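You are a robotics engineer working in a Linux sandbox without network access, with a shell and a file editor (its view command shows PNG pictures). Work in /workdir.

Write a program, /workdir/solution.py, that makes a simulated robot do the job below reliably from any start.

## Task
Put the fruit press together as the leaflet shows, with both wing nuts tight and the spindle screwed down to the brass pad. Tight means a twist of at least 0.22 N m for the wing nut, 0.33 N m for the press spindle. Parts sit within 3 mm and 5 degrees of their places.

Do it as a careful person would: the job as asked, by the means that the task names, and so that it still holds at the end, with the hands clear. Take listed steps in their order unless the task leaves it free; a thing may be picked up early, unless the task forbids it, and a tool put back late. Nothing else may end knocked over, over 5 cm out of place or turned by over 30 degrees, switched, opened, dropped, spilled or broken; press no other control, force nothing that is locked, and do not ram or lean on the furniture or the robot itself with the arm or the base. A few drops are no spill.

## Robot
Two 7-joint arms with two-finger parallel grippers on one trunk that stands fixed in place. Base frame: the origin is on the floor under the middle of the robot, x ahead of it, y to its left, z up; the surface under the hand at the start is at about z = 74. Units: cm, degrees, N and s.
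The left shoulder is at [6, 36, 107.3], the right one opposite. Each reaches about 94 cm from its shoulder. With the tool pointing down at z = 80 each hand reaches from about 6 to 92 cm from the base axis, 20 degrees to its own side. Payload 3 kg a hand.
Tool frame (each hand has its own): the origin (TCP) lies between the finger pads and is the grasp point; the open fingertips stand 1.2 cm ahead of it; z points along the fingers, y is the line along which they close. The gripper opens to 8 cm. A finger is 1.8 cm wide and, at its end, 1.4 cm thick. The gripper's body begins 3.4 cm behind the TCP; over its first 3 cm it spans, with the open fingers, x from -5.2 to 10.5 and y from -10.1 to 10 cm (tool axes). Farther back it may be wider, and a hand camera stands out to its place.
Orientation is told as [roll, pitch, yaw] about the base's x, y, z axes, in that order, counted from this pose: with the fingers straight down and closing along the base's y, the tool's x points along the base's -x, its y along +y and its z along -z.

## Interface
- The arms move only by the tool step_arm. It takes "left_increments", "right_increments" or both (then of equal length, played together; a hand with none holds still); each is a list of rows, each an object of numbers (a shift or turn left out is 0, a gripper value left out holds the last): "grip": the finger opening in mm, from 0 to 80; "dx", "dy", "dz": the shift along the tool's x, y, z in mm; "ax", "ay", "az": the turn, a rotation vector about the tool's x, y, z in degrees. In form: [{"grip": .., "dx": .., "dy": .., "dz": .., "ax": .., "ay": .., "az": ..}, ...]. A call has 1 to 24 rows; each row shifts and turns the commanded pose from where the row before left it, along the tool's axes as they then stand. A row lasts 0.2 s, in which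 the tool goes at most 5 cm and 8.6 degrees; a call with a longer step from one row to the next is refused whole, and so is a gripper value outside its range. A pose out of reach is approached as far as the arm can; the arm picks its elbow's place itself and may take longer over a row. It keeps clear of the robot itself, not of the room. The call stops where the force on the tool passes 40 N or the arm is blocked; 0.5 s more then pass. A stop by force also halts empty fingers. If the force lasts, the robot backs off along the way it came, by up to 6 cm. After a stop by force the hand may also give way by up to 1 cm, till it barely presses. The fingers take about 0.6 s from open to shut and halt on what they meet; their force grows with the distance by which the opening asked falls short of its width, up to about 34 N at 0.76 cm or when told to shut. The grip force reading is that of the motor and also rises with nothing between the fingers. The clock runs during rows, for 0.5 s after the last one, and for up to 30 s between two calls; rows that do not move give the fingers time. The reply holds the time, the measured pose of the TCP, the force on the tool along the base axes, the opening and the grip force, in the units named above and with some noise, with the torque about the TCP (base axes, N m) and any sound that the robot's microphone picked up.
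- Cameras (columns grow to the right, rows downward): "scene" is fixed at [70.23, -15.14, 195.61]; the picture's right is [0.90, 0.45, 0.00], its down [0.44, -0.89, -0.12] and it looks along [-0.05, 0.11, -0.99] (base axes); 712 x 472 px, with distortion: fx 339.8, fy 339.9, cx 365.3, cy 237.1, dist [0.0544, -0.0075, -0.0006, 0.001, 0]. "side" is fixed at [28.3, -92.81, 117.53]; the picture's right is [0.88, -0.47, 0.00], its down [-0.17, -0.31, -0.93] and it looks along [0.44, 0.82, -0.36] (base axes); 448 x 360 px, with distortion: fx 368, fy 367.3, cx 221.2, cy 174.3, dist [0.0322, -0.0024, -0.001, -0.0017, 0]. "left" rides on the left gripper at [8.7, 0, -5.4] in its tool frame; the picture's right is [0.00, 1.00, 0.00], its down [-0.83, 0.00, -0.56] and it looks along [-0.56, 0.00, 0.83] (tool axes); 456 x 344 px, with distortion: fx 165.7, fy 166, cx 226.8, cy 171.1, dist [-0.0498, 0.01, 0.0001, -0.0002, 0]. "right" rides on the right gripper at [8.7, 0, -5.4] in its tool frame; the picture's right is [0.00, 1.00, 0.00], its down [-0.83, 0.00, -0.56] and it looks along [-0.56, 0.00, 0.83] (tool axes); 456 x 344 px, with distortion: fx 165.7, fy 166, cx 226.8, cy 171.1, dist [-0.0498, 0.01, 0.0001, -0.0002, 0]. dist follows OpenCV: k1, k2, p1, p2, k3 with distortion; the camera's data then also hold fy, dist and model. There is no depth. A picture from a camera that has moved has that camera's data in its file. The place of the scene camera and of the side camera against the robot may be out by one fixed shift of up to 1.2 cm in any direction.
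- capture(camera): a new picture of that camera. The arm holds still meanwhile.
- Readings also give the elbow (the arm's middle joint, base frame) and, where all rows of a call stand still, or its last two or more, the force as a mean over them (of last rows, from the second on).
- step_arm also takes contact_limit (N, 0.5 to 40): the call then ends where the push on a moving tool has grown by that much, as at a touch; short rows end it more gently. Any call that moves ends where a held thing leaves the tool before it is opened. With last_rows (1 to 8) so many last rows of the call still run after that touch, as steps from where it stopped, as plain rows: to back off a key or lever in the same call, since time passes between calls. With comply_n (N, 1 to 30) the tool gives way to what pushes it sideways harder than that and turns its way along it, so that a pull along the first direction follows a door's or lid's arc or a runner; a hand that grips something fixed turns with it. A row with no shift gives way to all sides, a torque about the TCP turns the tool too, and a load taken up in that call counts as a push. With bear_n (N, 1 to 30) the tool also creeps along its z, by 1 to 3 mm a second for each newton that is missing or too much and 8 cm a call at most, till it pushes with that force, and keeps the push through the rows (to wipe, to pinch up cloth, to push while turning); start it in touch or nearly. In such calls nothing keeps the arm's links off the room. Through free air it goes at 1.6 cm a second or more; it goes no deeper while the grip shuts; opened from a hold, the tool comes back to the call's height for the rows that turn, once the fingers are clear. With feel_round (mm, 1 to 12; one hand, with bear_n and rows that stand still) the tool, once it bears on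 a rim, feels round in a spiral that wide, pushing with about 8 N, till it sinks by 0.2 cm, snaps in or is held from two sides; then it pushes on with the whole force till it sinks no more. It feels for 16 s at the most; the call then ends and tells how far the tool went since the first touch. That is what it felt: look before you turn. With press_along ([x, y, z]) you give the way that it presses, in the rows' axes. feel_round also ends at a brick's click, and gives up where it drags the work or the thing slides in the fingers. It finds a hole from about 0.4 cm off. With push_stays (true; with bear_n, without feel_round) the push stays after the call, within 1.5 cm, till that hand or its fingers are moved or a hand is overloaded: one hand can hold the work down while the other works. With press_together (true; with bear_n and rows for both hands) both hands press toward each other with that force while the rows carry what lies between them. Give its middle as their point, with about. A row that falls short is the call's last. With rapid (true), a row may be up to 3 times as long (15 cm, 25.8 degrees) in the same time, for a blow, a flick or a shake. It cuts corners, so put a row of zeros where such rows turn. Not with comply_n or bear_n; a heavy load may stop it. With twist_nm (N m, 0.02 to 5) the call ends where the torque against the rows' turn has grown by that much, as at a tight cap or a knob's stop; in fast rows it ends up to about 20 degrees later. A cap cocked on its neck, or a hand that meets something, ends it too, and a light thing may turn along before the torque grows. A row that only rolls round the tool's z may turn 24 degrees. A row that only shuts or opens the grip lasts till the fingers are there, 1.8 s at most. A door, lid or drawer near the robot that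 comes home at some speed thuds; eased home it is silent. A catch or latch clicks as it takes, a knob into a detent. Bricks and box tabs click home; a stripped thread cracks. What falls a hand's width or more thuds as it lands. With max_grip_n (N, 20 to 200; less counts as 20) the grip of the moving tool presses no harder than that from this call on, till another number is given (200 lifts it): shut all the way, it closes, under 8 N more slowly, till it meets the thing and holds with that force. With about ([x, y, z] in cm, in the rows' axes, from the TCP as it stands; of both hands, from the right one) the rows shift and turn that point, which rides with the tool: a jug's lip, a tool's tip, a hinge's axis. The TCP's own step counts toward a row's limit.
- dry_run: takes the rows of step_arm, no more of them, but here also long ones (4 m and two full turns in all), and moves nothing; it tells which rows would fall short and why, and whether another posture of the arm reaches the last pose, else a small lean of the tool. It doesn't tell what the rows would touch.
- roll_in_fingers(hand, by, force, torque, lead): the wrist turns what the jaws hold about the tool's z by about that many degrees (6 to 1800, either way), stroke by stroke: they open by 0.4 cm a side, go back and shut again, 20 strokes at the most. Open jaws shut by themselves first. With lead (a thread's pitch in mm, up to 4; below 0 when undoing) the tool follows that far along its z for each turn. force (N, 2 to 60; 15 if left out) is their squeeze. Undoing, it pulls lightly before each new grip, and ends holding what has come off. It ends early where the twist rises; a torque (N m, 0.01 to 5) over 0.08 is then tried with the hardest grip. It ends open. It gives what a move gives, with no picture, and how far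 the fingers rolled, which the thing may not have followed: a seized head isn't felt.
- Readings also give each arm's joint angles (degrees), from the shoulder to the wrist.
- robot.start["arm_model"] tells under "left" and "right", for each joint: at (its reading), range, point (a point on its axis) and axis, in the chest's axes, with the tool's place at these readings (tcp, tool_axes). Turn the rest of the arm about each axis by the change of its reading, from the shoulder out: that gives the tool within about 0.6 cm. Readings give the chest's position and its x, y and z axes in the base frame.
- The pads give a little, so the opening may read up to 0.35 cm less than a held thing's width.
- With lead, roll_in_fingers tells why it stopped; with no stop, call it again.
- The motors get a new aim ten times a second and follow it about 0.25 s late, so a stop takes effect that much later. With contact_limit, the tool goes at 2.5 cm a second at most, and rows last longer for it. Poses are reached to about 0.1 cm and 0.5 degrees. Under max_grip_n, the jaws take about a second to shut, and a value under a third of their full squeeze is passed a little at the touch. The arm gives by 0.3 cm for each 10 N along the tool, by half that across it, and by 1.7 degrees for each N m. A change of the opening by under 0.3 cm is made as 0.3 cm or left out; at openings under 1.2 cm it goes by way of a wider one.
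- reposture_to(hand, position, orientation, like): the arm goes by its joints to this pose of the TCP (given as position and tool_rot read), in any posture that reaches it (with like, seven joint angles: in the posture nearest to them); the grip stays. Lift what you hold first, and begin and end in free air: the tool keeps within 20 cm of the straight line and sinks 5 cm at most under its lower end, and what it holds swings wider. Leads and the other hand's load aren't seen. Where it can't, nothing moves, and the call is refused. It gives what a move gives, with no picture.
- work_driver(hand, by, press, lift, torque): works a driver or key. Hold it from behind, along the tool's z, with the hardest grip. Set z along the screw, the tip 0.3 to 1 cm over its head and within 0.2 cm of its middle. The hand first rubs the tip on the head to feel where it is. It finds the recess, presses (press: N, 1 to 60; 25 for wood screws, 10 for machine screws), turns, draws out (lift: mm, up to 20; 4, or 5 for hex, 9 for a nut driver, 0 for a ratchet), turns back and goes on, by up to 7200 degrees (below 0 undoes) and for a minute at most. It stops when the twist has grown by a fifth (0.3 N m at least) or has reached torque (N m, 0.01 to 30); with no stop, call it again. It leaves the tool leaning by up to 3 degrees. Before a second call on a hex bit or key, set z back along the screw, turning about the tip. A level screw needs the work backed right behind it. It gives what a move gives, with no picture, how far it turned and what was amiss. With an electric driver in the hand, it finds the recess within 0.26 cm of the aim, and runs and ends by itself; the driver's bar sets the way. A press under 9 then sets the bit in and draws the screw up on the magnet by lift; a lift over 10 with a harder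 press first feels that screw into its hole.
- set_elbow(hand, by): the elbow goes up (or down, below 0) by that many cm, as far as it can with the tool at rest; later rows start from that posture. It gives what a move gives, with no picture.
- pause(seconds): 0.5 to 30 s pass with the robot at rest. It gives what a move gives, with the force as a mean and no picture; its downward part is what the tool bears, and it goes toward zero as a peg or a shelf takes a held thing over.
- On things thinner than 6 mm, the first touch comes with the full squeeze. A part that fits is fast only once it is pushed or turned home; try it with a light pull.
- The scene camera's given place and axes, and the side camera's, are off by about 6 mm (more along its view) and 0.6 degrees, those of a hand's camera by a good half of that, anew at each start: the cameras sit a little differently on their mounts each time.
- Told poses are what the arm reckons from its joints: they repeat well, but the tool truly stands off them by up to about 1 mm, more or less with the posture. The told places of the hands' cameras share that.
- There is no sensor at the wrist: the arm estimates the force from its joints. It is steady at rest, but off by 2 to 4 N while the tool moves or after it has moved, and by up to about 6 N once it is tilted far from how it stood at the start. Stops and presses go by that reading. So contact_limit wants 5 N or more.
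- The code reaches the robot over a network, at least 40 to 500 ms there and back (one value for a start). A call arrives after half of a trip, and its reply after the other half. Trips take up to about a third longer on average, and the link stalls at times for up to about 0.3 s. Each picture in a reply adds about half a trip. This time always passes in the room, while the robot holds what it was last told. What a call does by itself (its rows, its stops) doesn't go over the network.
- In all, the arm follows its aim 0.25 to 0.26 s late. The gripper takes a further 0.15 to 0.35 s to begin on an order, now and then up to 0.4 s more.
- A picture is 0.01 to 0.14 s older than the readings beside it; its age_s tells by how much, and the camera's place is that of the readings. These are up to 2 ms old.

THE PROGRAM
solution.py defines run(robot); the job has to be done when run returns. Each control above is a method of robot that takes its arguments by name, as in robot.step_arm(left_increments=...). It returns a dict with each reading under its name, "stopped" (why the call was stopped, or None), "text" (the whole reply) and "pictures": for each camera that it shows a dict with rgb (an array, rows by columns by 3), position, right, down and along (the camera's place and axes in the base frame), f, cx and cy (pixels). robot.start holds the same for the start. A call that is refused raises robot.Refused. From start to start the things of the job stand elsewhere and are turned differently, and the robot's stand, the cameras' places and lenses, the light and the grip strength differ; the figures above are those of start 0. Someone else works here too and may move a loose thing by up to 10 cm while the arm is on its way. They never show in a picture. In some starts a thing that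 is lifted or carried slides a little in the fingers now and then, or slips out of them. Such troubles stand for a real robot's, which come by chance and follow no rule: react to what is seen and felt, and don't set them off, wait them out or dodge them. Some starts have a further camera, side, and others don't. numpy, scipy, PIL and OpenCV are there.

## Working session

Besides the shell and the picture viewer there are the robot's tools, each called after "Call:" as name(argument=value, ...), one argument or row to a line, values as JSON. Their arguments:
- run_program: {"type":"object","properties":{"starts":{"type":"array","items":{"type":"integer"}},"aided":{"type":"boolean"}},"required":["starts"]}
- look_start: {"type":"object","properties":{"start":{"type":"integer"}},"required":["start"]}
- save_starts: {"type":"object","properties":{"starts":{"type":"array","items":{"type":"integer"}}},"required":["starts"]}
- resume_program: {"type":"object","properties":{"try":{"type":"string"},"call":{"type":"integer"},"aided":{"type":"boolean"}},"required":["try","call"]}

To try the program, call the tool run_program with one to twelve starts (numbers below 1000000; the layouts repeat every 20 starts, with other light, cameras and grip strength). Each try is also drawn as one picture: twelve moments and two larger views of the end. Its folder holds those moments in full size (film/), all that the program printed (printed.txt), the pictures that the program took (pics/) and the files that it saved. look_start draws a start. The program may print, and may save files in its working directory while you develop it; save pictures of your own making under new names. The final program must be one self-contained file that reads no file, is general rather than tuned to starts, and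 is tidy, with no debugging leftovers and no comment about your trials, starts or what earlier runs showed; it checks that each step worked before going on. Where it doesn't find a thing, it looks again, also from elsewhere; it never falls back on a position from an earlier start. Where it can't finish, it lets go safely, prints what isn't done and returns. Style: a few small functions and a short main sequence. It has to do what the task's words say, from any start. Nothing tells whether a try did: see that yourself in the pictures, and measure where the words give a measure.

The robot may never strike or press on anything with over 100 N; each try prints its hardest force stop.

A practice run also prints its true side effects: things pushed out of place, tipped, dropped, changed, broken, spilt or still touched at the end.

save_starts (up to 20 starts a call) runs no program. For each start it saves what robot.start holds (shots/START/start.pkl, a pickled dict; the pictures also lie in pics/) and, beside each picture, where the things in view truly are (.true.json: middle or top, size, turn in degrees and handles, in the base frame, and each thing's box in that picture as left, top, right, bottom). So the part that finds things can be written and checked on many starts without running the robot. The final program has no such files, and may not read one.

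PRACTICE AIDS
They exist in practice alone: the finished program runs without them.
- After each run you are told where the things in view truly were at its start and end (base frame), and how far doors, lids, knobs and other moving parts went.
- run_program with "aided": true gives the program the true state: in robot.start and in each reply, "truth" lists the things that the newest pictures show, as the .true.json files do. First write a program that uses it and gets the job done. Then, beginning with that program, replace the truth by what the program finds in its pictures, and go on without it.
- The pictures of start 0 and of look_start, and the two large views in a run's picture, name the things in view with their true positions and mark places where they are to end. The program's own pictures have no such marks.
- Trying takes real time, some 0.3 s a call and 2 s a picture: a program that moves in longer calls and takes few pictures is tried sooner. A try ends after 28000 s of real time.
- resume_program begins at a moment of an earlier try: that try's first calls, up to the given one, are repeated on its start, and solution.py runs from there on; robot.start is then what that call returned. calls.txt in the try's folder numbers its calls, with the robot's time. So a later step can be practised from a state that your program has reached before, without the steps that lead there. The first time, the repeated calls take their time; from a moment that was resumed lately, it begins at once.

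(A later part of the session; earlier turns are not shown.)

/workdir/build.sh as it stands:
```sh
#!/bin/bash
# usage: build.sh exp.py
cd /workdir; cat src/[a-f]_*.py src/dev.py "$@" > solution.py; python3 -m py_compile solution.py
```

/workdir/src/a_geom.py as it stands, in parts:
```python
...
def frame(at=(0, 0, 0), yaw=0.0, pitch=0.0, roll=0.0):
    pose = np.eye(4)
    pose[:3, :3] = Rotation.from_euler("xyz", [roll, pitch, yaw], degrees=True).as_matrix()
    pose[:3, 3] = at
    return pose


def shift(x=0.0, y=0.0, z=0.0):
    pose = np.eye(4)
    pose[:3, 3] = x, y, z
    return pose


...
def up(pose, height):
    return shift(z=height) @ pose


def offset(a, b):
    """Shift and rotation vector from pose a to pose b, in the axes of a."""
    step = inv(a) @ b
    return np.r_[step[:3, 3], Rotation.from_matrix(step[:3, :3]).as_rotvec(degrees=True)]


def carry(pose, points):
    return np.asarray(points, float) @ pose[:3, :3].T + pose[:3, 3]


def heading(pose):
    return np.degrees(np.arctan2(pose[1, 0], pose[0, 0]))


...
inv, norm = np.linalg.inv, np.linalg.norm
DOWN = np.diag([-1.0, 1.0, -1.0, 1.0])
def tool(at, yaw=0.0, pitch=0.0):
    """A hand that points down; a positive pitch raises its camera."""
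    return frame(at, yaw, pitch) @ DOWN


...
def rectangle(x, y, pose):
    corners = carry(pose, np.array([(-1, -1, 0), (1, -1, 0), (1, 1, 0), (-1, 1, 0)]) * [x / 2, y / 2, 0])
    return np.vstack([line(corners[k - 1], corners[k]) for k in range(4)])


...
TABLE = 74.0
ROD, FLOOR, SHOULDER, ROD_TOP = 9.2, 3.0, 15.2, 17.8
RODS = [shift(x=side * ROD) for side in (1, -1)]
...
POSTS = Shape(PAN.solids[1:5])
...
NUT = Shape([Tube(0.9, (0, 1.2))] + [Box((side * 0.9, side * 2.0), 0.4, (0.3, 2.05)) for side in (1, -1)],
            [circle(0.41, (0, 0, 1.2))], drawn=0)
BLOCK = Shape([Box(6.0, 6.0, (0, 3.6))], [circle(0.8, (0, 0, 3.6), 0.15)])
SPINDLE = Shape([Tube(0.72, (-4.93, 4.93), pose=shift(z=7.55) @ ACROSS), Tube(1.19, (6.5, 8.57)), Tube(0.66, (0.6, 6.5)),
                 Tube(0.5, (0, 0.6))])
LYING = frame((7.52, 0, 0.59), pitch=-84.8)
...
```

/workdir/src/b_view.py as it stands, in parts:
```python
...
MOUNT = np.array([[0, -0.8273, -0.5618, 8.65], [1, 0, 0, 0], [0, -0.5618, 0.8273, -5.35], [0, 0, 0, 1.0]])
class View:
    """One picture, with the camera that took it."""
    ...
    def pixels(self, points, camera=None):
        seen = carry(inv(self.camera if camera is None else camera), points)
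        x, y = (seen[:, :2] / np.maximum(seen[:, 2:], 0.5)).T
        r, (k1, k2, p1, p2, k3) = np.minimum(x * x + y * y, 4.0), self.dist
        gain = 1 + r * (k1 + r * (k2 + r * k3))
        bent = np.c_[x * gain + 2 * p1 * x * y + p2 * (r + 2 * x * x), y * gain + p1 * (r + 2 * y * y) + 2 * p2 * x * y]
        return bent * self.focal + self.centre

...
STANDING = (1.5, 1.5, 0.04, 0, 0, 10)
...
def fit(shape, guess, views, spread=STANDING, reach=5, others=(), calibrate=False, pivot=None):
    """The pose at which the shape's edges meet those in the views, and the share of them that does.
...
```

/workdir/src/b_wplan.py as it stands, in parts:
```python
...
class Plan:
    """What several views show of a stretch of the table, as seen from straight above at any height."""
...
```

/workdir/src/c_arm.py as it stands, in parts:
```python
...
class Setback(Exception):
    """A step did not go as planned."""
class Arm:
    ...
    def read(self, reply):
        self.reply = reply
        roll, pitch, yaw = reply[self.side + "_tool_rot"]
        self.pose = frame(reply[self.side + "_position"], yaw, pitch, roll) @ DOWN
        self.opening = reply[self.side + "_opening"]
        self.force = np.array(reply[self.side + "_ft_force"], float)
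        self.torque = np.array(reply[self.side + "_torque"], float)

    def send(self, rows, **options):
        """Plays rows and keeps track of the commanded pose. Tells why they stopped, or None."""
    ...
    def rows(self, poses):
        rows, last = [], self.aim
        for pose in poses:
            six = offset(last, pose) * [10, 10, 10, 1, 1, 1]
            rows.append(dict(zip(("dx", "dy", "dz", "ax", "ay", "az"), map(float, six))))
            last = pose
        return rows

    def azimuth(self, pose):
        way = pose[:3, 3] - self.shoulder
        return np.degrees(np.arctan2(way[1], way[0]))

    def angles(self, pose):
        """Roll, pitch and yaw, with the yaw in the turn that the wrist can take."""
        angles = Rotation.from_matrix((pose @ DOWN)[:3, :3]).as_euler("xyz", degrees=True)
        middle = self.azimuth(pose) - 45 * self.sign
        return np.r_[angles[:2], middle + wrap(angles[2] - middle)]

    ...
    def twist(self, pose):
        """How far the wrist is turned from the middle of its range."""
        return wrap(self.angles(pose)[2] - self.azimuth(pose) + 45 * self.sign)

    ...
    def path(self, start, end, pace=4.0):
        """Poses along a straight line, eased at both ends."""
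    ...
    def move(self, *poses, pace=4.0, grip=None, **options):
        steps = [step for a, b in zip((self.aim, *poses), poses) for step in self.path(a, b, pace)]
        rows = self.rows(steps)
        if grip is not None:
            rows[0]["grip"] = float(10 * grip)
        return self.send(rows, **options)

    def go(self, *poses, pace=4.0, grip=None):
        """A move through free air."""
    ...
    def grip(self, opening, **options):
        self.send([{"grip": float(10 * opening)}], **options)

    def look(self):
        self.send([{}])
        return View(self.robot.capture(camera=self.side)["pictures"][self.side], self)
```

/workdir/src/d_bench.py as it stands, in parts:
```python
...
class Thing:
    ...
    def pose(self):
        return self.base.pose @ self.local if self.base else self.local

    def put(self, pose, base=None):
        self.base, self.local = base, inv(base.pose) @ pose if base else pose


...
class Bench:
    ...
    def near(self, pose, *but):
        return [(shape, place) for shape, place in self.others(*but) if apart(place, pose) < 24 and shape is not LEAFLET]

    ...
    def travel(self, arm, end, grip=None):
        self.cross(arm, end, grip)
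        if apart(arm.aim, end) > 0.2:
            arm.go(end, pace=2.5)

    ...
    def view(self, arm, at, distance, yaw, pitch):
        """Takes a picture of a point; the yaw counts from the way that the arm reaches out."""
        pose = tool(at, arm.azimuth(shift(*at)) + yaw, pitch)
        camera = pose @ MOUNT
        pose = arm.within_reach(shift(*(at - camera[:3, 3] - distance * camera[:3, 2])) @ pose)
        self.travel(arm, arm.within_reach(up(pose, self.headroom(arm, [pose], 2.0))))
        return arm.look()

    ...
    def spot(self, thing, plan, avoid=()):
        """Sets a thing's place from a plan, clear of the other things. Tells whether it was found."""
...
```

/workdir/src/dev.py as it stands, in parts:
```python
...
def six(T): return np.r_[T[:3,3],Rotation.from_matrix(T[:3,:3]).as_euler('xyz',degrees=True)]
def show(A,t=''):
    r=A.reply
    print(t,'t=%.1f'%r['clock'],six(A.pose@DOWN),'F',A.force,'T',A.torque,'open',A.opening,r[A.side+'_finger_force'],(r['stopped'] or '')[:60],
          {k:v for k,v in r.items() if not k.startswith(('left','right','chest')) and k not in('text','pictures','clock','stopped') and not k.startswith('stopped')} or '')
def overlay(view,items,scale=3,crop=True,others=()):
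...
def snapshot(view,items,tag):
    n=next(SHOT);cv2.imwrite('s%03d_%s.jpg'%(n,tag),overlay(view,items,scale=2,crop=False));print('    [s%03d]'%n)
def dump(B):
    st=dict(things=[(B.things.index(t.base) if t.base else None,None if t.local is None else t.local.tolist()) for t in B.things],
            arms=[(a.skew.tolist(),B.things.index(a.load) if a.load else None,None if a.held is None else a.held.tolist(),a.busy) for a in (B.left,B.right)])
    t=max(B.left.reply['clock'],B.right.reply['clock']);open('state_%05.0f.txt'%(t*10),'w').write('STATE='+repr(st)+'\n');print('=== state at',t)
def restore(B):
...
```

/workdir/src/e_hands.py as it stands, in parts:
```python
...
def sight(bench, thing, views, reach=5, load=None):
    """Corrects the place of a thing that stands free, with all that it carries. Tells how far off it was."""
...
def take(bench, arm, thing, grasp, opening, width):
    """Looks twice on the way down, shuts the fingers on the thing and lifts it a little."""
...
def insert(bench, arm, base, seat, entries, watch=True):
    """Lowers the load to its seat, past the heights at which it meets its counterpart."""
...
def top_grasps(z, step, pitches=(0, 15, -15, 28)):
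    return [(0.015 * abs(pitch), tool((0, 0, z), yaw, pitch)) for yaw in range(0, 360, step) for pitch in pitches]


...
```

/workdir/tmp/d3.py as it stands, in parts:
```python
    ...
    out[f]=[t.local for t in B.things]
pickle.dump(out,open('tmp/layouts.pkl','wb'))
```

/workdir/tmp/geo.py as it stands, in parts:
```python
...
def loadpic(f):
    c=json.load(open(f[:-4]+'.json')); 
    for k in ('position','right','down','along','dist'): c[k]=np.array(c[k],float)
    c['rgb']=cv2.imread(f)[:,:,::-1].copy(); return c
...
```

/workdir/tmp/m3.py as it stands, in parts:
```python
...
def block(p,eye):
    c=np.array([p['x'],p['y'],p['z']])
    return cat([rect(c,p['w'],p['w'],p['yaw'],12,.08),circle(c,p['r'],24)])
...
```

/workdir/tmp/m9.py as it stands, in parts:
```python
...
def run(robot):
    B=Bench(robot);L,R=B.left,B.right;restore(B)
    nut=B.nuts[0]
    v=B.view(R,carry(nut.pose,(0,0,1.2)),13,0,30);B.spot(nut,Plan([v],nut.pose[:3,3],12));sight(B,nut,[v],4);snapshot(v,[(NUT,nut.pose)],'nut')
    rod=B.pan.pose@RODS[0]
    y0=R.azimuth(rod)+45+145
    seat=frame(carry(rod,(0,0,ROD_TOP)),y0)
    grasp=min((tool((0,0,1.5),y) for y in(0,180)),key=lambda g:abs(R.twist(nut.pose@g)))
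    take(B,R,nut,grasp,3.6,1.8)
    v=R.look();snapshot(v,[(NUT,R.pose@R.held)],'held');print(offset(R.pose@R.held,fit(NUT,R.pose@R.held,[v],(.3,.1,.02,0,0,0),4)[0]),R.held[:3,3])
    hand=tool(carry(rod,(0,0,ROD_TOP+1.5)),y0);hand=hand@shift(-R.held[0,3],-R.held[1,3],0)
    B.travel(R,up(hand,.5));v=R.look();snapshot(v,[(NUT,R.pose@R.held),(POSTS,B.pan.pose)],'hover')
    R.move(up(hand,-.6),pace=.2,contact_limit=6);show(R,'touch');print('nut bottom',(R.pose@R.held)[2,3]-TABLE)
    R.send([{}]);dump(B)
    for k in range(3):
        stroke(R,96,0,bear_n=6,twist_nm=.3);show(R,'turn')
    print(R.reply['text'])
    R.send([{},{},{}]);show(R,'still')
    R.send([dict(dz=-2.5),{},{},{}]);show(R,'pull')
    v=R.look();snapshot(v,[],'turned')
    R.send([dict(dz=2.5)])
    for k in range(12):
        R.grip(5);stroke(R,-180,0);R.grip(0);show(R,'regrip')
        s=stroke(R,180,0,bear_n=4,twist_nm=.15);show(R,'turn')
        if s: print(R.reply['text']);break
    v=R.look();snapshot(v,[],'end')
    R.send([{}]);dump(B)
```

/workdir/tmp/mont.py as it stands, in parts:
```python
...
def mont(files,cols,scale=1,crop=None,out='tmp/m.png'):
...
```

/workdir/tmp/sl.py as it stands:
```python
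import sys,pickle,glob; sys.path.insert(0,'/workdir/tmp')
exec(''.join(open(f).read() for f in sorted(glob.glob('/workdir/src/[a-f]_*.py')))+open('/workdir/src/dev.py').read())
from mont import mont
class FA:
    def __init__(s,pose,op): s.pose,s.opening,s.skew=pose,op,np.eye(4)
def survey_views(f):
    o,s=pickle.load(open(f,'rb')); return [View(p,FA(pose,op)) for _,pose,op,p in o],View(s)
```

```bash
cd /workdir && cat > src/f_screw.py <<'EOF'


# ---------------------------------------------------------------- threads

def stroke(hand, axis, angle, lead=0.0, step=22.5):
    """Poses of a hand that turns clockwise about an upright axis and follows a thread."""
    count = max(1, int(np.ceil(abs(angle) / step)))
    return [shift(*axis, -lead * part / 360) @ frame(yaw=-part) @ shift(*-axis) @ hand for part in np.linspace(0, angle, count + 1)[1:]]


def wound_back(arm, place):
    """The heading from which the wrist can turn farthest clockwise."""
    return arm.azimuth(place) - 45 * arm.sign + 140


def catch_thread(arm, axis, lead):
    """Presses the load on its thread and turns it in. Tells whether it then holds against a light pull."""
    arm.move(up(arm.aim, -0.18))
    arm.send(arm.rows(stroke(arm.aim, axis, 270, lead, 15)))
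    show(arm, "  turned in")  # dev
    turned_in = arm.pose
    arm.move(up(turned_in, 0.55))
    show(arm, "  pulled")  # dev
    holds = arm.pose[2, 3] < turned_in[2, 3] + 0.25
    arm.move(turned_in)
    return holds


def resists(arm, axis, torque):
    """Turns on in small steps. Tells whether the twist rises to that torque."""
    for _ in range(6):
        arm.send(arm.rows(stroke(arm.aim, axis, 5)) + [{}, {}])
        show(arm, "  tight?")  # dev
        if arm.torque[2] > torque:
            return True
    return False


def screw_down(arm, axis, lead, lowest, opening, lift, torque):
    """Turns the load by half turns until it is tight, keeping the hand over the lowest height."""
    width = arm.opening
    first = wound_back(arm, arm.pose) - 45
    for _ in range(30):
        end = tool((*axis, max(arm.pose[2, 3], lowest)), heading(arm.pose @ DOWN))
        back = 180 * np.round((first - arm.angles(end)[2]) / 180)
        arm.grip(opening)
        arm.aim = arm.pose.copy()
        poses = [up(end, lift), *stroke(up(end, lift), axis, -back)]
        arm.send(arm.rows(poses + [up(poses[-1], -lift)]))
        arm.grip(0)
        if abs(arm.opening - width) > 0.4:
            raise Setback(f"the fingers missed the {arm.load.name}")
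        stopped = arm.send(arm.rows(stroke(arm.aim, axis, arm.angles(arm.aim)[2] - first + 180, lead)), twist_nm=0.45)
        show(arm, "  stroke")  # dev
        if stopped and resists(arm, axis, torque):
            return
    raise Setback(f"the {arm.load.name} does not get tight")
EOF
cat > tmp/m11.py <<'EOF'
def run(robot):
    B=Bench(robot);L,R=B.left,B.right;restore(B);R.load=None
    B.nuts[0].base,B.nuts[0].local=B.pan,RODS[0]@shift(z=16.8)
    nut=B.nuts[1];rod=RODS[1]
    v=B.view(R,carry(nut.pose,(0,0,1.2)),13,0,30);B.spot(nut,Plan([v],nut.pose[:3,3],12));sight(B,nut,[v],4);snapshot(v,[(NUT,nut.pose)],'nut')
    top=B.pan.pose@rod@shift(z=ROD_TOP)
    grasp=min(top_grasps(1.5,180,(0,)),key=lambda g:abs(R.twist(nut.pose@g[1])))[1]
    take(B,R,nut,grasp,3.6,1.8)
    hand=tool(top[:3,3]+(0,0,1.5),wound_back(R,top))@shift(-R.held[0,3],-R.held[1,3],0)
    B.travel(R,up(hand,.5));v=R.look();snapshot(v,[(NUT,R.pose@R.held),(POSTS,B.pan.pose)],'hover')
    R.move(up(hand,-.6),pace=.2,contact_limit=6);show(R,'touch');print('nut bottom',(R.pose@R.held)[2,3]-TABLE)
    print(catch_thread(R,top[:2,3],.15))
    screw_down(R,top[:2,3],.15,TABLE+16.8+1.5,5.2,0,.6)
    R.grip(5.2);R.load=None;nut.base,nut.local=B.pan,rod@shift(z=16.8);R.go(up(R.aim,4));v=R.look();snapshot(v,[(NUT,nut.pose)],'end')
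    R.send([{}]);dump(B)
    S=B.spindle
    v=B.view(R,carry(S.pose,(0,0,5)),18,0,30);B.spot(S,Plan([v],S.pose[:3,3],15));snapshot(v,[(SPINDLE,S.pose),(BLOCK,B.block.pose)],'sp')
    for t in (S,B.block):
        lev=t.pose@inv(t.rest)
        p,s=fit(t.shape,t.pose,[v],STANDING,6,B.near(t.pose,t),pivot=lev);print(t.name,offset(lev,p@inv(t.rest)),s);t.put(p)
    snapshot(v,[(SPINDLE,S.pose),(BLOCK,B.block.pose)],'sp')
    R.send([{}]);dump(B)
EOF
./build.sh runs/016_start16/state_08449.txt tmp/m11.py
```

```text
(no output)
```

Call:
resume_program(
  try="runs/016_start16",
  call=673,
)

```text
start 16: the program crashed; ended at 943 s after 56 calls; force stops 0; side effects: press nut2 is still touched; picture: runs/018_start16/film.png
truly, at the start (base frame, cm): press pan middle [54.5, 3.4, 82.9], turned -93.0 degrees; socket ring middle [60.3, 31.1, 75.0], turned -111.0 degrees; oak stave middle [33.5, 47.3, 79.6], turned -95.0 degrees; oak stave middle [33.1, 42.7, 79.6], turned -95.0 degrees; oak stave middle [32.7, 38.2, 79.6], turned -95.0 degrees; oak stave middle [32.2, 33.6, 79.6], turned -95.0 degrees; oak stave middle [31.8, 29.0, 79.6], turned -95.0 degrees; oak stave middle [31.4, 24.4, 79.6], turned -95.0 degrees; oak stave middle [39.5, 46.8, 79.6], turned -95.0 degrees; oak stave middle [39.1, 42.2, 79.6], turned -95.0 degrees; oak stave middle [38.6, 37.6, 79.6], turned -95.0 degrees; oak stave middle [38.2, 33.0, 79.6], turned -95.0 degrees; oak stave middle [37.8, 28.5, 79.6], turned -95.0 degrees; oak stave middle [37.4, 23.9, 79.6], turned -95.0 degrees; top hoop middle [60.9, -18.1, 74.7], turned -177.0 degrees; beech ram middle [56.1, -42.7, 79.4], turned 171.0 degrees
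truly, at the end (base frame, cm): press pan middle [55.0, 3.9, 82.9], turned -100.0 degrees; socket ring middle [56.1, 3.8, 78.0], turned -100.0 degrees; oak stave middle [58.7, 9.2, 82.4], turned -25.0 degrees; oak stave middle [62.1, 4.3, 82.4], turned -86.0 degrees; oak stave middle [59.5, -1.2, 82.4], turned -146.0 degrees; oak stave middle [53.6, -1.7, 82.4], turned 155.0 degrees; oak stave middle [50.1, 3.3, 82.4], turned -85.0 degrees; oak stave middle [52.7, 8.7, 82.4], turned -145.0 degrees; oak stave middle [61.0, 7.2, 82.4], turned -55.0 degrees; oak stave middle [61.5, 1.2, 82.4], turned -115.0 degrees; oak stave middle [56.6, -2.2, 82.4], turned 5.0 degrees; oak stave middle [51.2, 0.4, 82.4], turned -55.0 degrees; oak stave middle [50.7, 6.3, 82.4], turned -115.0 degrees; oak stave middle [55.6, 9.7, 82.4], turned -175.0 degrees; top hoop middle [56.2, 3.8, 86.9], turned -159.0 degrees; beech ram middle [56.1, 3.9, 82.4], turned 161.0 degrees
spot nut [34.    3.33 74.    0.    0.   65.  ] 0.89
  sight nut [-0.28  0.05 -0.    0.    0.    0.  ] 1.0
    [s000]
  sight nut [-0.05 -0.01  0.    0.    0.   -0.  ] 1.0
  sight nut [ 0.05  0.01  0.    0.    0.   -0.  ] 1.0
  shut t=862.4 [33.86  3.11 75.49  0.3   0.1  64.9 ] F [-0.7 -0.4 -1.4] T [ 0.07 -0.01  0.08] open 1.63 26.0  
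    [s001]
touch t=874.9 [  56.02   12.41   93.32    0.      0.2  -130.8 ] F [ 0.8  0.8 -1.1] T [-0.13  0.21 -0.03] open 1.62 25.8 stopped in row 5 (right hand): the force on the tool changed 
nut bottom 17.83509929469423
  turned in t=879.9 [ 56.19  12.4   93.09   0.     0.4  -41.1 ] F [ 1.5 -0.5  1.6] T [-0.21 -0.3  -0.15] open 1.62 25.8  
  pulled t=880.6 [ 56.19  12.4   93.09  -0.1    0.5  -41.3 ] F [ -1.8  -1.  -10.5] T [-0.15 -0.25 -0.24] open 1.62 25.5  
True
  stroke t=889.0 [56.12 12.49 92.92  0.2   0.2   3.8 ] F [ 0.6  0.9 -2.9] T [-0.09 -0.19  0.04] open 1.62 26.3  
  stroke t=896.1 [56.18 12.49 92.85  0.    0.    4.3 ] F [ 3.6  2.6 -0.3] T [ 0.13  0.1  -0.15] open 1.62 26.4  
  stroke t=904.1 [56.17 12.57 92.73  0.1  -0.1   3.7 ] F [ 8.1  6.5 -1.1] T [ 0.14 -0.24 -0.06] open 1.62 25.9  
  stroke t=912.2 [55.9  12.62 92.66  0.1  -0.2   4.2 ] F [ 8.3 13.3 -1.2] T [ 0.06 -0.11  0.02] open 1.62 25.9  
  stroke t=920.2 [55.6  12.59 92.59  0.    0.2   4.  ] F [ 3.6 10.9 -0.5] T [0.15 0.4  0.04] open 1.62 26.2  
  stroke t=928.7 [55.5  12.6  92.48  0.2   0.5   4.6 ] F [-13.7   8.8  -3.2] T [ 0.15  0.07 -0.08] open 1.62 25.9  
  stroke t=936.5 [56.66 12.53 92.54  0.2  -0.4   4.  ] F [ 5.4 19.  -1.5] T [-0.13  0.11  0.25] open 1.62 26.0  
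Traceback (most recent call last):
  File "solution.py", line 1066, in run
    screw_down(R,top[:2,3],.15,TABLE+16.8+1.5,5.2,0,.6)
    ~~~~~~~~~~^^^^^^^^^^^^^^^^^^^^^^^^^^^^^^^^^^^^^^^^^
  File "solution.py", line 1009, in screw_down
    raise Setback(f"the fingers missed the {arm.load.name}")
<run_path>.Setback: the fingers missed the nut
```

```bash
cd /workdir && sed -n 690,730p runs/018_start16/calls.txt | tr '\n' ';'; python3 - <<'EOF'
s=open('tmp/m11.py').read()
s=s.replace("    print(catch_thread","""    old=R.send
    def send(rows,**o):
        r=old(rows,**o);print('   ',len(rows),rows[0].get('grip',''),'aim',six(R.aim@DOWN),'miss',(R.pose-R.aim)[:3,3],offset(R.aim,R.pose)[3:],'F',R.force,R.opening,[k for k in R.reply if not k.startswith(('left','right','chest','clock','text','pict','stopped'))]);return r
    R.send=send
    print(catch_thread""")
open('tmp/m11b.py','w').write(s)
EOF
./build.sh runs/016_start16/state_08449.txt tmp/m11b.py
```

```text
690 871.8 s step_arm;691 872.5 s step_arm;692 873.3 s step_arm;693 873.3 s capture;694 874.9 s step_arm;695 875.7 s step_arm;696 879.9 s step_arm;697 880.6 s step_arm;698 881.4 s step_arm;699 883.4 s step_arm;700 885.9 s step_arm;701 887.3 s step_arm;702 889.0 s step_arm;703 890.2 s step_arm;704 892.7 s step_arm;705 893.9 s step_arm;706 896.1 s step_arm;707 897.9 s step_arm;708 900.4 s step_arm;709 901.8 s step_arm;710 904.1 s step_arm;711 905.9 s step_arm;712 908.4 s step_arm;713 910.0 s step_arm;714 912.2 s step_arm;715 914.0 s step_arm;716 916.5 s step_arm;717 917.9 s step_arm;718 920.2 s step_arm;719 921.9 s step_arm;720 924.6 s step_arm;721 926.3 s step_arm;722 928.7 s step_arm;723 930.3 s step_arm;724 932.8 s step_arm;725 934.2 s step_arm;726 936.5 s step_arm;727 938.5 s step_arm;728 941.1 s step_arm;729 942.6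 s step_arm;
```

Call:
resume_program(
  try="runs/016_start16",
  call=673,
)

```text
start 16: the program crashed; ended at 929 s after 48 calls; force stops 0; side effects: none; picture: runs/019_start16/film.png
truly, at the start (base frame, cm): press pan middle [54.5, 3.4, 82.9], turned -93.0 degrees; socket ring middle [60.3, 31.1, 75.0], turned -111.0 degrees; oak stave middle [33.5, 47.3, 79.6], turned -95.0 degrees; oak stave middle [33.1, 42.7, 79.6], turned -95.0 degrees; oak stave middle [32.7, 38.2, 79.6], turned -95.0 degrees; oak stave middle [32.2, 33.6, 79.6], turned -95.0 degrees; oak stave middle [31.8, 29.0, 79.6], turned -95.0 degrees; oak stave middle [31.4, 24.4, 79.6], turned -95.0 degrees; oak stave middle [39.5, 46.8, 79.6], turned -95.0 degrees; oak stave middle [39.1, 42.2, 79.6], turned -95.0 degrees; oak stave middle [38.6, 37.6, 79.6], turned -95.0 degrees; oak stave middle [38.2, 33.0, 79.6], turned -95.0 degrees; oak stave middle [37.8, 28.5, 79.6], turned -95.0 degrees; oak stave middle [37.4, 23.9, 79.6], turned -95.0 degrees; top hoop middle [60.9, -18.1, 74.7], turned -177.0 degrees; beech ram middle [56.1, -42.7, 79.4], turned 171.0 degrees
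truly, at the end (base frame, cm): press pan middle [53.3, 6.4, 82.9], turned -92.0 degrees; socket ring middle [54.4, 6.5, 78.0], turned -92.0 degrees; oak stave middle [56.2, 12.2, 82.4], turned -17.0 degrees; oak stave middle [60.2, 7.8, 82.4], turned -78.0 degrees; oak stave middle [58.5, 2.1, 82.4], turned -138.0 degrees; oak stave middle [52.7, 0.7, 82.4], turned 163.0 degrees; oak stave middle [48.6, 5.2, 82.4], turned -77.0 degrees; oak stave middle [50.3, 10.9, 82.4], turned -137.0 degrees; oak stave middle [58.8, 10.6, 82.4], turned -47.0 degrees; oak stave middle [60.1, 4.7, 82.4], turned -107.0 degrees; oak stave middle [55.7, 0.6, 82.4], turned 13.0 degrees; oak stave middle [50.0, 2.4, 82.4], turned -47.0 degrees; oak stave middle [48.7, 8.2, 82.4], turned -107.0 degrees; oak stave middle [53.1, 12.3, 82.4], turned -167.0 degrees; top hoop middle [54.5, 6.6, 86.9], turned -151.0 degrees; beech ram middle [54.4, 6.6, 82.4], turned 169.0 degrees
 -176.4 ] miss [-0.46 -0.   -0.02] [-0.  -0.4 -0.5] F [-2.4  1.5 -2.1] 1.62 []
    8  aim [56.02 12.45 92.95  0.    0.    4.03] miss [-0.18  0.25 -0.04] [-0.4  -0.1  -0.37] F [ 7.5  9.8 -1.7] 1.62 []
  stroke t=904.9 [55.84 12.7  92.91  0.4  -0.1   4.4 ] F [ 7.5  9.8 -1.7] T [ 0.16 -0.08 -0.04] open 1.62 26.1  
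    1 52.0 aim [56.02 12.45 92.95  0.    0.    4.03] miss [-0.18  0.25 -0.04] [-0.4  -0.1  -0.37] F [-1.2  0.3 -1.6] 5.22 []
    10  aim [  56.02   12.45   92.91    0.      0.   -175.6 ] miss [-0.22 -0.35 -0.06] [-0.6 -0.4 -0.2] F [ 1.  -1.2  0.3] 5.22 []
    1 0.0 aim [  56.02   12.45   92.91    0.      0.   -175.6 ] miss [-0.35  0.24 -0.01] [-0.1 -0.3 -0.2] F [ 4.8 13.8  0.6] 1.63 []
    9  aim [56.02 12.45 92.83  0.    0.    4.03] miss [-0.94  0.25 -0.  ] [ 0.2   1.   -0.47] F [-13.1   6.2  -1.6] 1.62 []
  stroke t=913.6 [55.08 12.7  92.83 -0.2   1.    4.5 ] F [-13.1   6.2  -1.6] T [0.17 0.02 0.07] open 1.62 25.9  
    1 52.0 aim [56.02 12.45 92.83  0.    0.    4.03] miss [-0.89  0.27 -0.  ] [ 0.1   0.9  -0.47] F [-0.7 -1.4 -1.8] 5.22 []
    10  aim [  56.02   12.45   92.83    0.      0.   -175.5 ] miss [ 0.66 -0.51  0.03] [-0.4  0.4  0.3] F [ 0.3  1.5 -3. ] 5.25 []
    1 0.0 aim [  56.02   12.45   92.83    0.      0.   -175.5 ] miss [0.86 0.06 0.31] [0.49 0.9  0.7 ] F [10.8 18.6 -1.2] 1.26 []
    9  aim [56.02 12.45 92.75  0.    0.    4.03] miss [0.51 0.21 0.28] [-0.5  -0.6  -0.57] F [ 4.3 18.9  0.2] 0.45 []
  stroke t=923.1 [56.53 12.66 93.03  0.5  -0.6   4.6 ] F [ 4.3 18.9  0.2] T [0.41 0.01 0.37] open 0.45 26.5  
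    1 52.0 aim [56.02 12.45 92.75  0.    0.    4.03] miss [0.51 0.17 0.29] [-0.6  -0.5  -0.27] F [ 0.5  0.1 -0.4] 5.17 []
    10  aim [  56.02   12.45   93.03    0.      0.   -175.4 ] miss [ 0.68 -0.79 -0.12] [-0.91  0.39  1.6 ] F [13.8  1.   1.5] 5.22 []
    1 0.0 aim [  56.02   12.45   93.03    0.      0.   -175.4 ] miss [ 0.14 -0.72 -0.34] [-0.8 -0.1  0.6] F [-0.7 -1.1  0. ] 0.0 []
Traceback (most recent call last):
  File "solution.py", line 1070, in run
    screw_down(R,top[:2,3],.15,TABLE+16.8+1.5,5.2,0,.6)
    ~~~~~~~~~~^^^^^^^^^^^^^^^^^^^^^^^^^^^^^^^^^^^^^^^^^
  File "solution.py", line 1009, in screw_down
    raise Setback(f"the fingers missed the {arm.load.name}")
<run_path>.Setback: the fingers missed the nut
```

```bash
cd /workdir && sed -n 8,36p runs/019_start16/printed.txt | cut -c1-200
```

```text
touch t=875.4 [  56.08   12.46   93.23    0.1    -0.1  -131.1 ] F [ 0.8 -0.4  0.2] T [ 0.    0.07 -0.03] open 1.62 25.7 stopped in row 6 (right hand): the force on the tool changed 
nut bottom 17.72521397450774
    1  aim [  56.08   12.46   93.05    0.1    -0.1  -131.1 ] miss [0.   0.   0.18] [-0. -0.  0.] F [ 0.2 -1.4  3.9] 1.62 []
    18  aim [ 56.01  12.52  92.94   0.1   -0.1  -41.1 ] miss [ 0.12 -0.05  0.16] [-0.2 -0.2 -0. ] F [ 2.1 -3.1  3.7] 1.62 []
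  turned in t=880.3 [ 56.13  12.47  93.1    0.3   -0.3  -41.1 ] F [ 2.1 -3.1  3.7] T [ 0.02  0.14 -0.11] open 1.62 25.3  
    1  aim [ 56.13  12.47  93.65   0.3   -0.3  -41.1 ] miss [ 0.   -0.01 -0.54] [ 0.1  0.1 -0.1] F [ 3.3  2.5 -8.9] 1.62 []
  pulled t=881.0 [ 56.13  12.46  93.11   0.2   -0.2  -41.  ] F [ 3.3  2.5 -8.9] T [ 0.08  0.   -0.12] open 1.62 25.6  
    1  aim [ 56.13  12.47  93.1    0.3   -0.3  -41.1 ] miss [ 0.   -0.01  0.01] [-0.   0.1 -0.1] F [ 0.5 -1.   2.1] 1.62 []
True
    1 52.0 aim [ 56.13  12.47  93.1    0.3   -0.3  -41.1 ] miss [-0.02 -0.01 -0.11] [-0.   0.1 -0.2] F [ 0.6 -1.4 -0.3] 5.22 []
    10  aim [ 56.02  12.45  93.11   0.     0.   139.  ] miss [0.   0.02 0.02] [ 0.1 -0.  -0.2] F [ 1.   1.1 -3.2] 5.22 []
    1 0.0 aim [ 56.02  12.45  93.11   0.     0.   139.  ] miss [0.04 0.07 0.02] [ 0.2 -0.  -0.1] F [ 2.6  3.4 -3.7] 1.62 []
    6  aim [56.02 12.45 93.05  0.    0.    4.03] miss [0.13 0.01 0.05] [-0.2  -0.3  -0.07] F [ 3.3  4.4 -0.5] 1.62 []
  stroke t=888.8 [56.15 12.46 93.1   0.2  -0.3   4.1 ] F [ 3.3  4.4 -0.5] T [-0.06 -0.14 -0.02] open 1.62 25.8  
    1 52.0 aim [56.02 12.45 93.05  0.    0.    4.03] miss [0.13 0.01 0.04] [-0.2  -0.2  -0.07] F [-2.1  0.  -0.4] 5.22 []
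    10  aim [  56.02   12.45   93.1     0.      0.   -175.9 ] miss [-0.13 -0.05 -0.03] [ 0.  -0.2 -0. ] F [-0.2 -0.5  0.9] 5.22 []
    1 0.0 aim [  56.02   12.45   93.1     0.      0.   -175.9 ] miss [-0.13 -0.   -0.02] [ 0.  -0.2  0.1] F [0.  0.4 0.8] 1.62 []
    9  aim [56.02 12.45 93.02  0.    0.    4.03] miss [ 0.29  0.04 -0.  ] [ 0.   -0.3   0.43] F [12.2  6.2 -0.7] 1.62 []
  stroke t=896.8 [56.31 12.49 93.02  0.   -0.3   3.6 ] F [12.2  6.2 -0.7] T [ 0.07  0.1  -0.13] open 1.62 26.3  
    1 52.0 aim [56.02 12.45 93.02  0.    0.    4.03] miss [ 0.29  0.04 -0.  ] [ 0.   -0.3   0.53] F [ 0.2  0.6 -0.6] 5.22 []
    10  aim [  56.02   12.45   93.02    0.      0.   -176.4 ] miss [-0.44 -0.04 -0.03] [-0.  -0.5 -0.5] F [-3.6  0.  -2. ] 5.22 []
    1 0.0 aim [  56.02   12.45   93.02    0.      0.   -176.4 ] miss [-0.46 -0.   -0.02] [-0.  -0.4 -0.5] F [-2.4  1.5 -2.1] 1.62 []
    8  aim [56.02 12.45 92.95  0.    0.    4.03] miss [-0.18  0.25 -0.04] [-0.4  -0.1  -0.37] F [ 7.5  9.8 -1.7] 1.62 []
  stroke t=904.9 [55.84 12.7  92.91  0.4  -0.1   4.4 ] F [ 7.5  9.8 -1.7] T [ 0.16 -0.08 -0.04] open 1.62 26.1  
    1 52.0 aim [56.02 12.45 92.95  0.    0.    4.03] miss [-0.18  0.25 -0.04] [-0.4  -0.1  -0.37] F [-1.2  0.3 -1.6] 5.22 []
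    10  aim [  56.02   12.45   92.91    0.      0.   -175.6 ] miss [-0.22 -0.35 -0.06] [-0.6 -0.4 -0.2] F [ 1.  -1.2  0.3] 5.22 []
    1 0.0 aim [  56.02   12.45   92.91    0.      0.   -175.6 ] miss [-0.35  0.24 -0.01] [-0.1 -0.3 -0.2] F [ 4.8 13.8  0.6] 1.63 []
    9  aim [56.02 12.45 92.83  0.    0.    4.03] miss [-0.94  0.25 -0.  ] [ 0.2   1.   -0.47] F [-13.1   6.2  -1.6] 1.62 []
  stroke t=913.6 [55.08 12.7  92.83 -0.2   1.    4.5 ] F [-13.1   6.2  -1.6] T [0.17 0.02 0.07] open 1.62 25.9  
```

```bash
cd /workdir && python3 - <<'EOF'
s=open('src/f_screw.py').read()
a=s.index("def screw_down")
s=s[:a]+'''def screw_down(arm, axis, lead, lowest, opening, lift, torque):
    """Turns the load by half turns until it is tight, keeping the hand over the lowest height."""
    width = arm.opening
    last = wound_back(arm, arm.pose) - 225
    for _ in range(30):
        end = tool((*axis, max(arm.pose[2, 3], lowest)), heading(arm.pose @ DOWN))
        if arm.angles(end)[2] < last + 60:
            arm.grip(opening)
            poses = [up(end, lift), *stroke(up(end, lift), axis, -180)]
            arm.send(arm.rows(poses + [up(poses[-1], -lift)]))
            arm.grip(0)
        if abs(arm.opening - width) > 0.4:
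            raise Setback(f"the fingers missed the {arm.load.name}")
        before, angle = arm.pose, arm.angles(arm.aim)[2] - last
        stopped = arm.send(arm.rows(stroke(arm.aim, axis, angle, lead)), twist_nm=0.45)
        show(arm, "  stroke %s" % axis)  # dev
        if stopped and resists(arm, axis, torque):
            return
        if not stopped and abs(angle - 180) < 50:
            axis = 0.3 * axis + 0.35 * (before + arm.pose)[:2, 3]
    raise Setback(f"the {arm.load.name} does not get tight")
'''
open('src/f_screw.py','w').write(s)
EOF
./build.sh runs/016_start16/state_08449.txt tmp/m11.py
```

```text
(no output)
```

Call:
resume_program(
  try="runs/016_start16",
  call=673,
)

```text
start 16: the program ran to its end; ended at 990 s after 86 calls; force stops 0; side effects: none; picture: runs/020_start16/film.png
truly, at the start (base frame, cm): press pan middle [54.5, 3.4, 82.9], turned -93.0 degrees; socket ring middle [60.3, 31.1, 75.0], turned -111.0 degrees; oak stave middle [33.5, 47.3, 79.6], turned -95.0 degrees; oak stave middle [33.1, 42.7, 79.6], turned -95.0 degrees; oak stave middle [32.7, 38.2, 79.6], turned -95.0 degrees; oak stave middle [32.2, 33.6, 79.6], turned -95.0 degrees; oak stave middle [31.8, 29.0, 79.6], turned -95.0 degrees; oak stave middle [31.4, 24.4, 79.6], turned -95.0 degrees; oak stave middle [39.5, 46.8, 79.6], turned -95.0 degrees; oak stave middle [39.1, 42.2, 79.6], turned -95.0 degrees; oak stave middle [38.6, 37.6, 79.6], turned -95.0 degrees; oak stave middle [38.2, 33.0, 79.6], turned -95.0 degrees; oak stave middle [37.8, 28.5, 79.6], turned -95.0 degrees; oak stave middle [37.4, 23.9, 79.6], turned -95.0 degrees; top hoop middle [60.9, -18.1, 74.7], turned -177.0 degrees; beech ram middle [56.1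, -42.7, 79.4], turned 171.0 degrees
truly, at the end (base frame, cm): press pan middle [54.3, 3.7, 82.9], turned -93.0 degrees; socket ring middle [55.5, 3.7, 78.0], turned -93.0 degrees; oak stave middle [57.3, 9.5, 82.4], turned -18.0 degrees; oak stave middle [61.3, 5.0, 82.4], turned -78.0 degrees; oak stave middle [59.5, -0.7, 82.4], turned -139.0 degrees; oak stave middle [53.6, -1.9, 82.4], turned 162.0 degrees; oak stave middle [49.6, 2.5, 82.4], turned -78.0 degrees; oak stave middle [51.4, 8.2, 82.4], turned -138.0 degrees; oak stave middle [59.9, 7.8, 82.4], turned -48.0 degrees; oak stave middle [61.1, 1.9, 82.4], turned -108.0 degrees; oak stave middle [56.7, -2.1, 82.4], turned 12.0 degrees; oak stave middle [51.0, -0.2, 82.4], turned -48.0 degrees; oak stave middle [49.8, 5.6, 82.4], turned -108.0 degrees; oak stave middle [54.2, 9.6, 82.4], turned -168.0 degrees; top hoop middle [55.5, 3.8, 87.0], turned -152.0 degrees; beech ram middle [55.5, 3.8, 82.4], turned 168.0 degrees
ce on the tool changed 
nut bottom 17.664903721516993
  turned in t=880.7 [ 56.17  12.41  92.99   0.7    0.   -40.9 ] F [ 1.6 -2.5  2.8] T [ 0.26  0.03 -0.03] open 1.62 26.1  
  pulled t=881.4 [ 56.17  12.41  93.     0.7    0.1  -40.5 ] F [ 3.3  0.8 -8.7] T [0.16 0.02 0.09] open 1.62 26.1  
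True
  stroke [56.02 12.45] t=889.2 [56.08 12.5  92.86  0.5  -0.2   4.5 ] F [ 2.4  4.9 -2.1] T [-0.18  0.04  0.05] open 1.62 26.3  
  stroke [56.07 12.49] t=896.8 [56.11 12.47 92.71  0.5   0.    3.9 ] F [ 0.5  0.5 -0.6] T [-0.1   0.08 -0.12] open 1.62 26.3  
  stroke [56.07 12.48] t=904.2 [56.11 12.49 92.56  0.3  -0.1   3.9 ] F [ 0.5 -0.1 -1.9] T [ 0.06 -0.1  -0.13] open 1.63 26.3  
  stroke [56.08 12.49] t=911.9 [56.08 12.5  92.41  0.3  -0.1   4.2 ] F [-3.6 -0.1 -0.7] T [ 0.04 -0.3  -0.05] open 1.63 26.1  
  stroke [56.08 12.49] t=920.4 [56.08 12.5  92.22  0.5  -0.1   4.  ] F [ 2.4  0.7 -1.6] T [-0.11  0.21 -0.03] open 1.63 26.0  
  stroke [56.08 12.49] t=928.0 [56.09 12.48 92.13  0.4  -0.2   4.3 ] F [-1.4  1.  -1. ] T [-0.12 -0.2  -0.08] open 1.63 25.6  
  stroke [56.08 12.49] t=935.7 [56.15 12.49 92.13  0.3  -0.2   4.  ] F [ 0.3  0.8 -1.1] T [-0.09 -0.19 -0.2 ] open 1.63 26.4  
  stroke [56.1  12.49] t=943.2 [56.08 12.49 92.13  0.4   0.    4.3 ] F [-1.5  1.1  0.6] T [-0.04 -0.13 -0.04] open 1.63 26.1  
  stroke [56.1 12.5] t=950.7 [56.13 12.48 92.15  0.4  -0.1   3.9 ] F [ 3.2 -0.3  0.8] T [-0.2   0.03 -0.02] open 1.63 25.8  
  stroke [56.1  12.49] t=958.4 [56.09 12.5  92.14  0.3  -0.1   3.9 ] F [ 0.  -2.   1.5] T [ 0.03  0.   -0.13] open 1.63 25.9  
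  stroke [56.1 12.5] t=966.5 [56.16 12.83 92.16  0.4  -0.2   4.3 ] F [ 4.7  9.3 -1.7] T [ 0.   -0.12  0.05] open 1.73 25.9  
  stroke [56.09 12.68] t=973.5 [ 55.88  12.84  92.15   0.    -0.2  143.9 ] F [-3.5  2.1  0. ] T [-0.07 -0.07  0.15] open 1.65 25.9 stopped in row 4 (right hand): the torque grew by the amount 
  tight? t=974.6 [ 55.97  12.78  92.14   0.    -0.3  138.6 ] F [-1.9 -1.1 -0.4] T [-0.02  0.22  0.15] open 1.7 26.4  
  tight? t=975.8 [ 55.95  12.81  92.14   0.2   -0.2  134.5 ] F [-5.6 -3.4 -0.7] T [ 0.05 -0.35  0.47] open 1.74 26.5  
  tight? t=976.9 [ 55.95  12.81  92.14   0.2   -0.2  130.1 ] F [-5.  -5.5  1.1] T [ 0.03 -0.04  0.9 ] open 1.78 25.8  
    [s002]
=== state at 981.1
spot spindle [ 42.67 -48.81  74.     0.     0.    90.  ] 0.97
    [s003]
spindle [-0.16  0.18  0.01 -0.    0.    1.63] 0.6385542168674698
block [-0.19 -0.19 -0.06  0.    0.   -0.24] 0.8759124087591241
    [s004]
=== state at 990.2
```

View /workdir/runs/020_start16/s004_sp.jpg

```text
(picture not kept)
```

```bash
cd /workdir && tail -2 runs/020_start16/calls.txt; ls runs/020_start16
```

```text
758 989.0 s capture
759 990.2 s step_arm
calls.txt
film
film.png
pics
printed.txt
s000_nut.jpg
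s001_hover.jpg
s002_end.jpg
s003_sp.jpg
s004_sp.jpg
solution.py
state_09811.txt
state_09902.txt
```

```bash
cd /workdir && cat tmp/k1.py; cat tmp/mont.py; ls runs/020_start16/pics | tail -4; cat runs/020_start16/pics/*.json | tail -c 600
```

```text
exec(open('tmp/sl.py').read())
import geo
print(pickle.load(open('tmp/heR.pkl','rb')),pickle.load(open('tmp/heL.pkl','rb')))
def runviews(run,side,op=8.0):
    A=FA(np.eye(4),op);out=[]
    for f in sorted(glob.glob(f'runs/{run}/pics/*{side}.png')):
        c=geo.loadpic(f);v=View(c);A.pose=v.told@inv(MOUNT);out.append((f,View(c,A)))
    return A,out
if __name__=='__main__':
    A,V=runviews('010_start16','right');print([f[-14:] for f,v in V]);V=[v for f,v in V]
    for name,sh,g,vs in (('bar',BAR,frame((45.2,-23.7,74),103.2),V[-4:]),('bar all',BAR,frame((45.2,-23.7,74),103.2),V[-8:]),('hoop',HOOP,frame((60.9,-18.1,74)),V[-8:]),('block',BLOCK,frame((35.45,-40.5,74)),V[-8:])):
        A.skew=np.eye(4);p,q=fit(sh,g,vs,reach=8,calibrate=True);print(name,six(p),q,offset(np.eye(4),A.skew))
    A.skew=np.eye(4);p,q=fit(BAR,frame((45.2,-23.7,74),103.2),V[-4:],reach=8,calibrate=True)
    mont([overlay(v,[(BAR,p)],scale=2) for v in V[-4:]],2,out='tmp/a.png')
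import cv2,sys,numpy as np
def mont(files,cols,scale=1,crop=None,out='tmp/m.png'):
    ims=[]
    for f in files:
        im=cv2.imread(f) if isinstance(f,str) else f
        if crop: im=im[crop[1]:crop[3],crop[0]:crop[2]]
        if scale!=1: im=cv2.resize(im,None,fx=scale,fy=scale,interpolation=cv2.INTER_CUBIC if scale>1 else cv2.INTER_AREA)
        ims.append(im)
    h=max(i.shape[0] for i in ims); w=max(i.shape[1] for i in ims)
    rows=(len(ims)+cols-1)//cols
    M=np.zeros((rows*h,cols*w,3),np.uint8)
    for k,im in enumerate(ims):
        M[k//cols*h:k//cols*h+im.shape[0],k%cols*w:k%cols*w+im.shape[1]]=im
    cv2.imwrite(out,M)
815_right.json
815_right.png
821_right.json
821_right.png
01, -0.0002, 0], "model": "radial", "age_s": 0.041}{"position": [61.34, 6.03, 101.43], "right": [-0.7837, -0.6211, -0.0072], "down": [-0.5163, 0.6449, 0.5635], "along": [-0.3453, 0.4453, -0.8261], "f": 165.7, "cx": 226.8, "cy": 171.1, "fy": 166.0, "dist": [-0.0498, 0.01, 0.0001, -0.0002, 0], "model": "radial", "age_s": 0.053}{"position": [40.86, -45.77, 92.91], "right": [0.274, 0.9617, 0.0008], "down": [0.9591, -0.2733, 0.0727], "along": [0.0701, -0.0191, -0.9973], "f": 165.7, "cx": 226.8, "cy": 171.1, "fy": 166.0, "dist": [-0.0498, 0.01, 0.0001, -0.0002, 0], "model": "radial", "age_s": 0.056}
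```

```bash
cd /workdir && cat >> tmp/sl.py <<'EOF'
import geo
def runviews(run,side,op=8.0,skew=None):
    A=FA(np.eye(4),op);out=[]
    if skew is not None: A.skew=np.array(skew)
    for f in sorted(glob.glob(f'runs/{run}/pics/*{side}.png'),key=lambda f:int(f.split('/')[-1].split('_')[0])):
        c=geo.loadpic(f);v=View(c);A.pose=v.told@inv(MOUNT);w=View(c,A);w.file=f;out.append(w)
    return out
def state(f):
    d={};exec(open(f).read(),d);return d['STATE']
EOF
cat > tmp/k2.py <<'EOF'
exec(open('tmp/sl.py').read())
st=state('runs/020_start16/state_09902.txt');V=runviews('020_start16','right',5.2,st['arms'][1][0]);v=V[-1];print(v.file)
ims=[]
lev=frame((42.67,-48.81,74),90)
for sp,r in (((1.5,1.5,.04,0,0,10),6),((1.5,1.5,.04,4,0,10),6),((1.5,1.5,.04,4,0,10),10)):
    piv=lev@shift(z=1.19)
    p,s=fit(SPINDLE,lev@LYING,[v],sp,r,pivot=piv);print(six(p@inv(LYING)),s)
    ims.append(overlay(v,[(SPINDLE,p)],scale=4))
mont(ims,3,out='tmp/a.png')
EOF
python3 tmp/k2.py
```

```text
runs/020_start16/pics/821_right.png
[ 42.48 -48.97  74.01   0.     0.    91.63] 0.6325301204819277
[ 42.12 -48.98  74.02   9.97   0.03  89.67] 0.6606060606060606
[ 42.03 -48.99  73.99   0.1   -0.    91.66] 0.8303030303030303
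```

View /workdir/tmp/a.png

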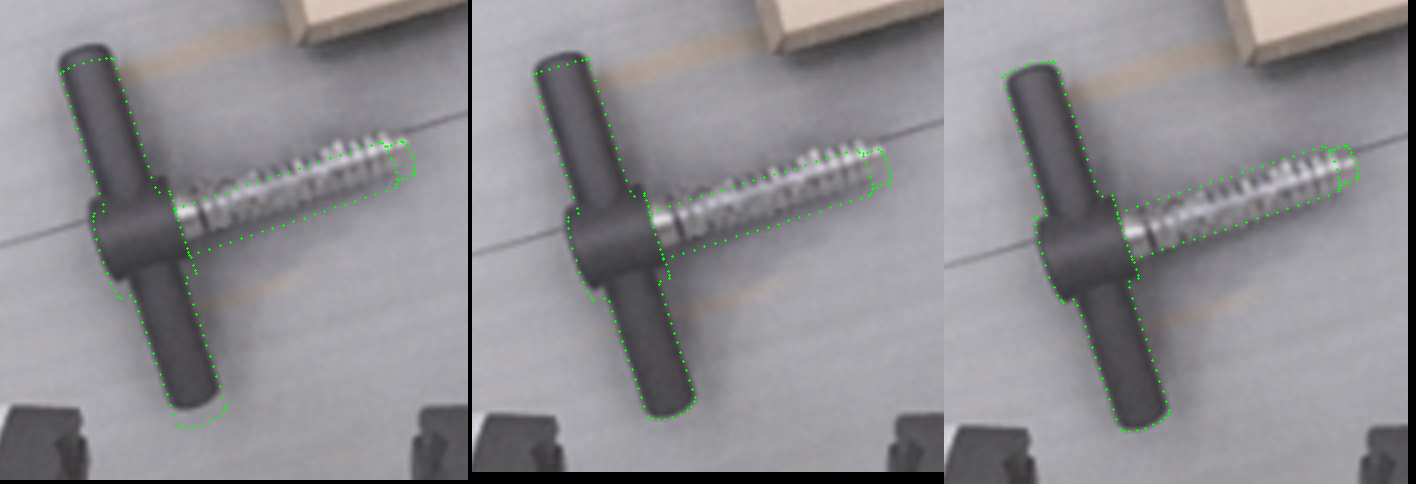

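```bash
cd /workdir && python3 - <<'EOF'
import sys;sys.path.insert(0,'tmp')
from mont import mont
mont(['runs/020_start16/s000_nut.jpg','runs/020_start16/s001_hover.jpg','runs/020_start16/s002_end.jpg'],3,scale=1.2,crop=(270,230,640,560),out='tmp/a.png')
EOF
```

```text
(no output)
```

View /workdir/tmp/a.png

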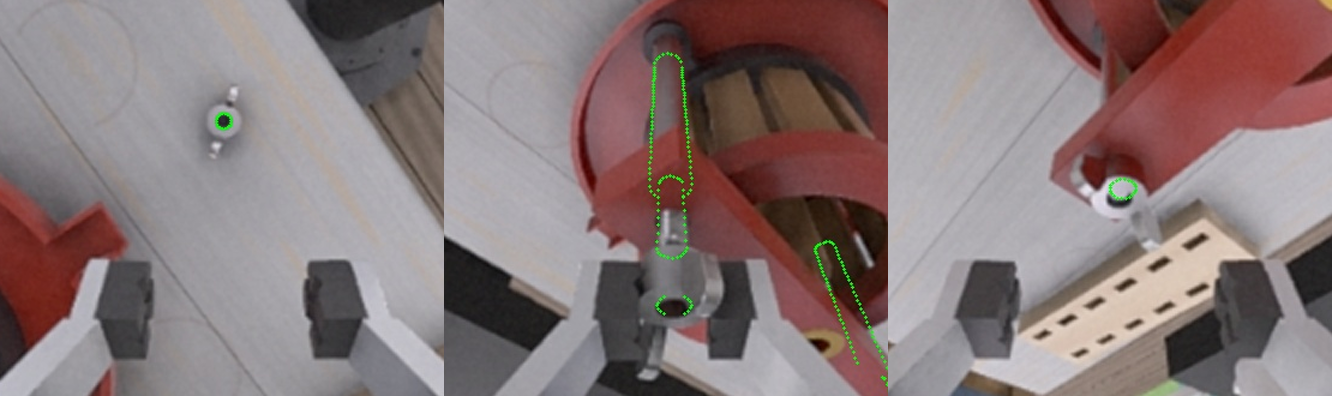

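```bash
cd /workdir && cat > tmp/l1.py <<'EOF'
exec(open('tmp/sl.py').read())
lay=pickle.load(open('tmp/layouts.pkl','rb'));ims=[]
for f in list(lay)[:14]:
    if '008_start3' in f: continue
    V,S=survey_views(f);p=lay[f][9]
    g=np.mgrid[:1,-26:26:.2,36:-4:-.2].reshape(3,-1).T;P=carry(p@frame(pitch=28),g)
    uv=S.pixels(P).reshape(260,200,2).astype(np.float32)
    im=cv2.remap(S.rgb.astype(np.uint8),uv[...,0],uv[...,1],cv2.INTER_LINEAR).transpose(1,0,2)[:,::-1,::-1].copy()
    cv2.rectangle(im,(25,27),(235,180),(0,255,0));cv2.putText(im,f.split('start')[1][:2],(2,14),0,.5,(0,0,255));ims.append(im)
mont(ims,5,out='tmp/a.png')
EOF
python3 tmp/l1.py
```

```text
(no output)
```

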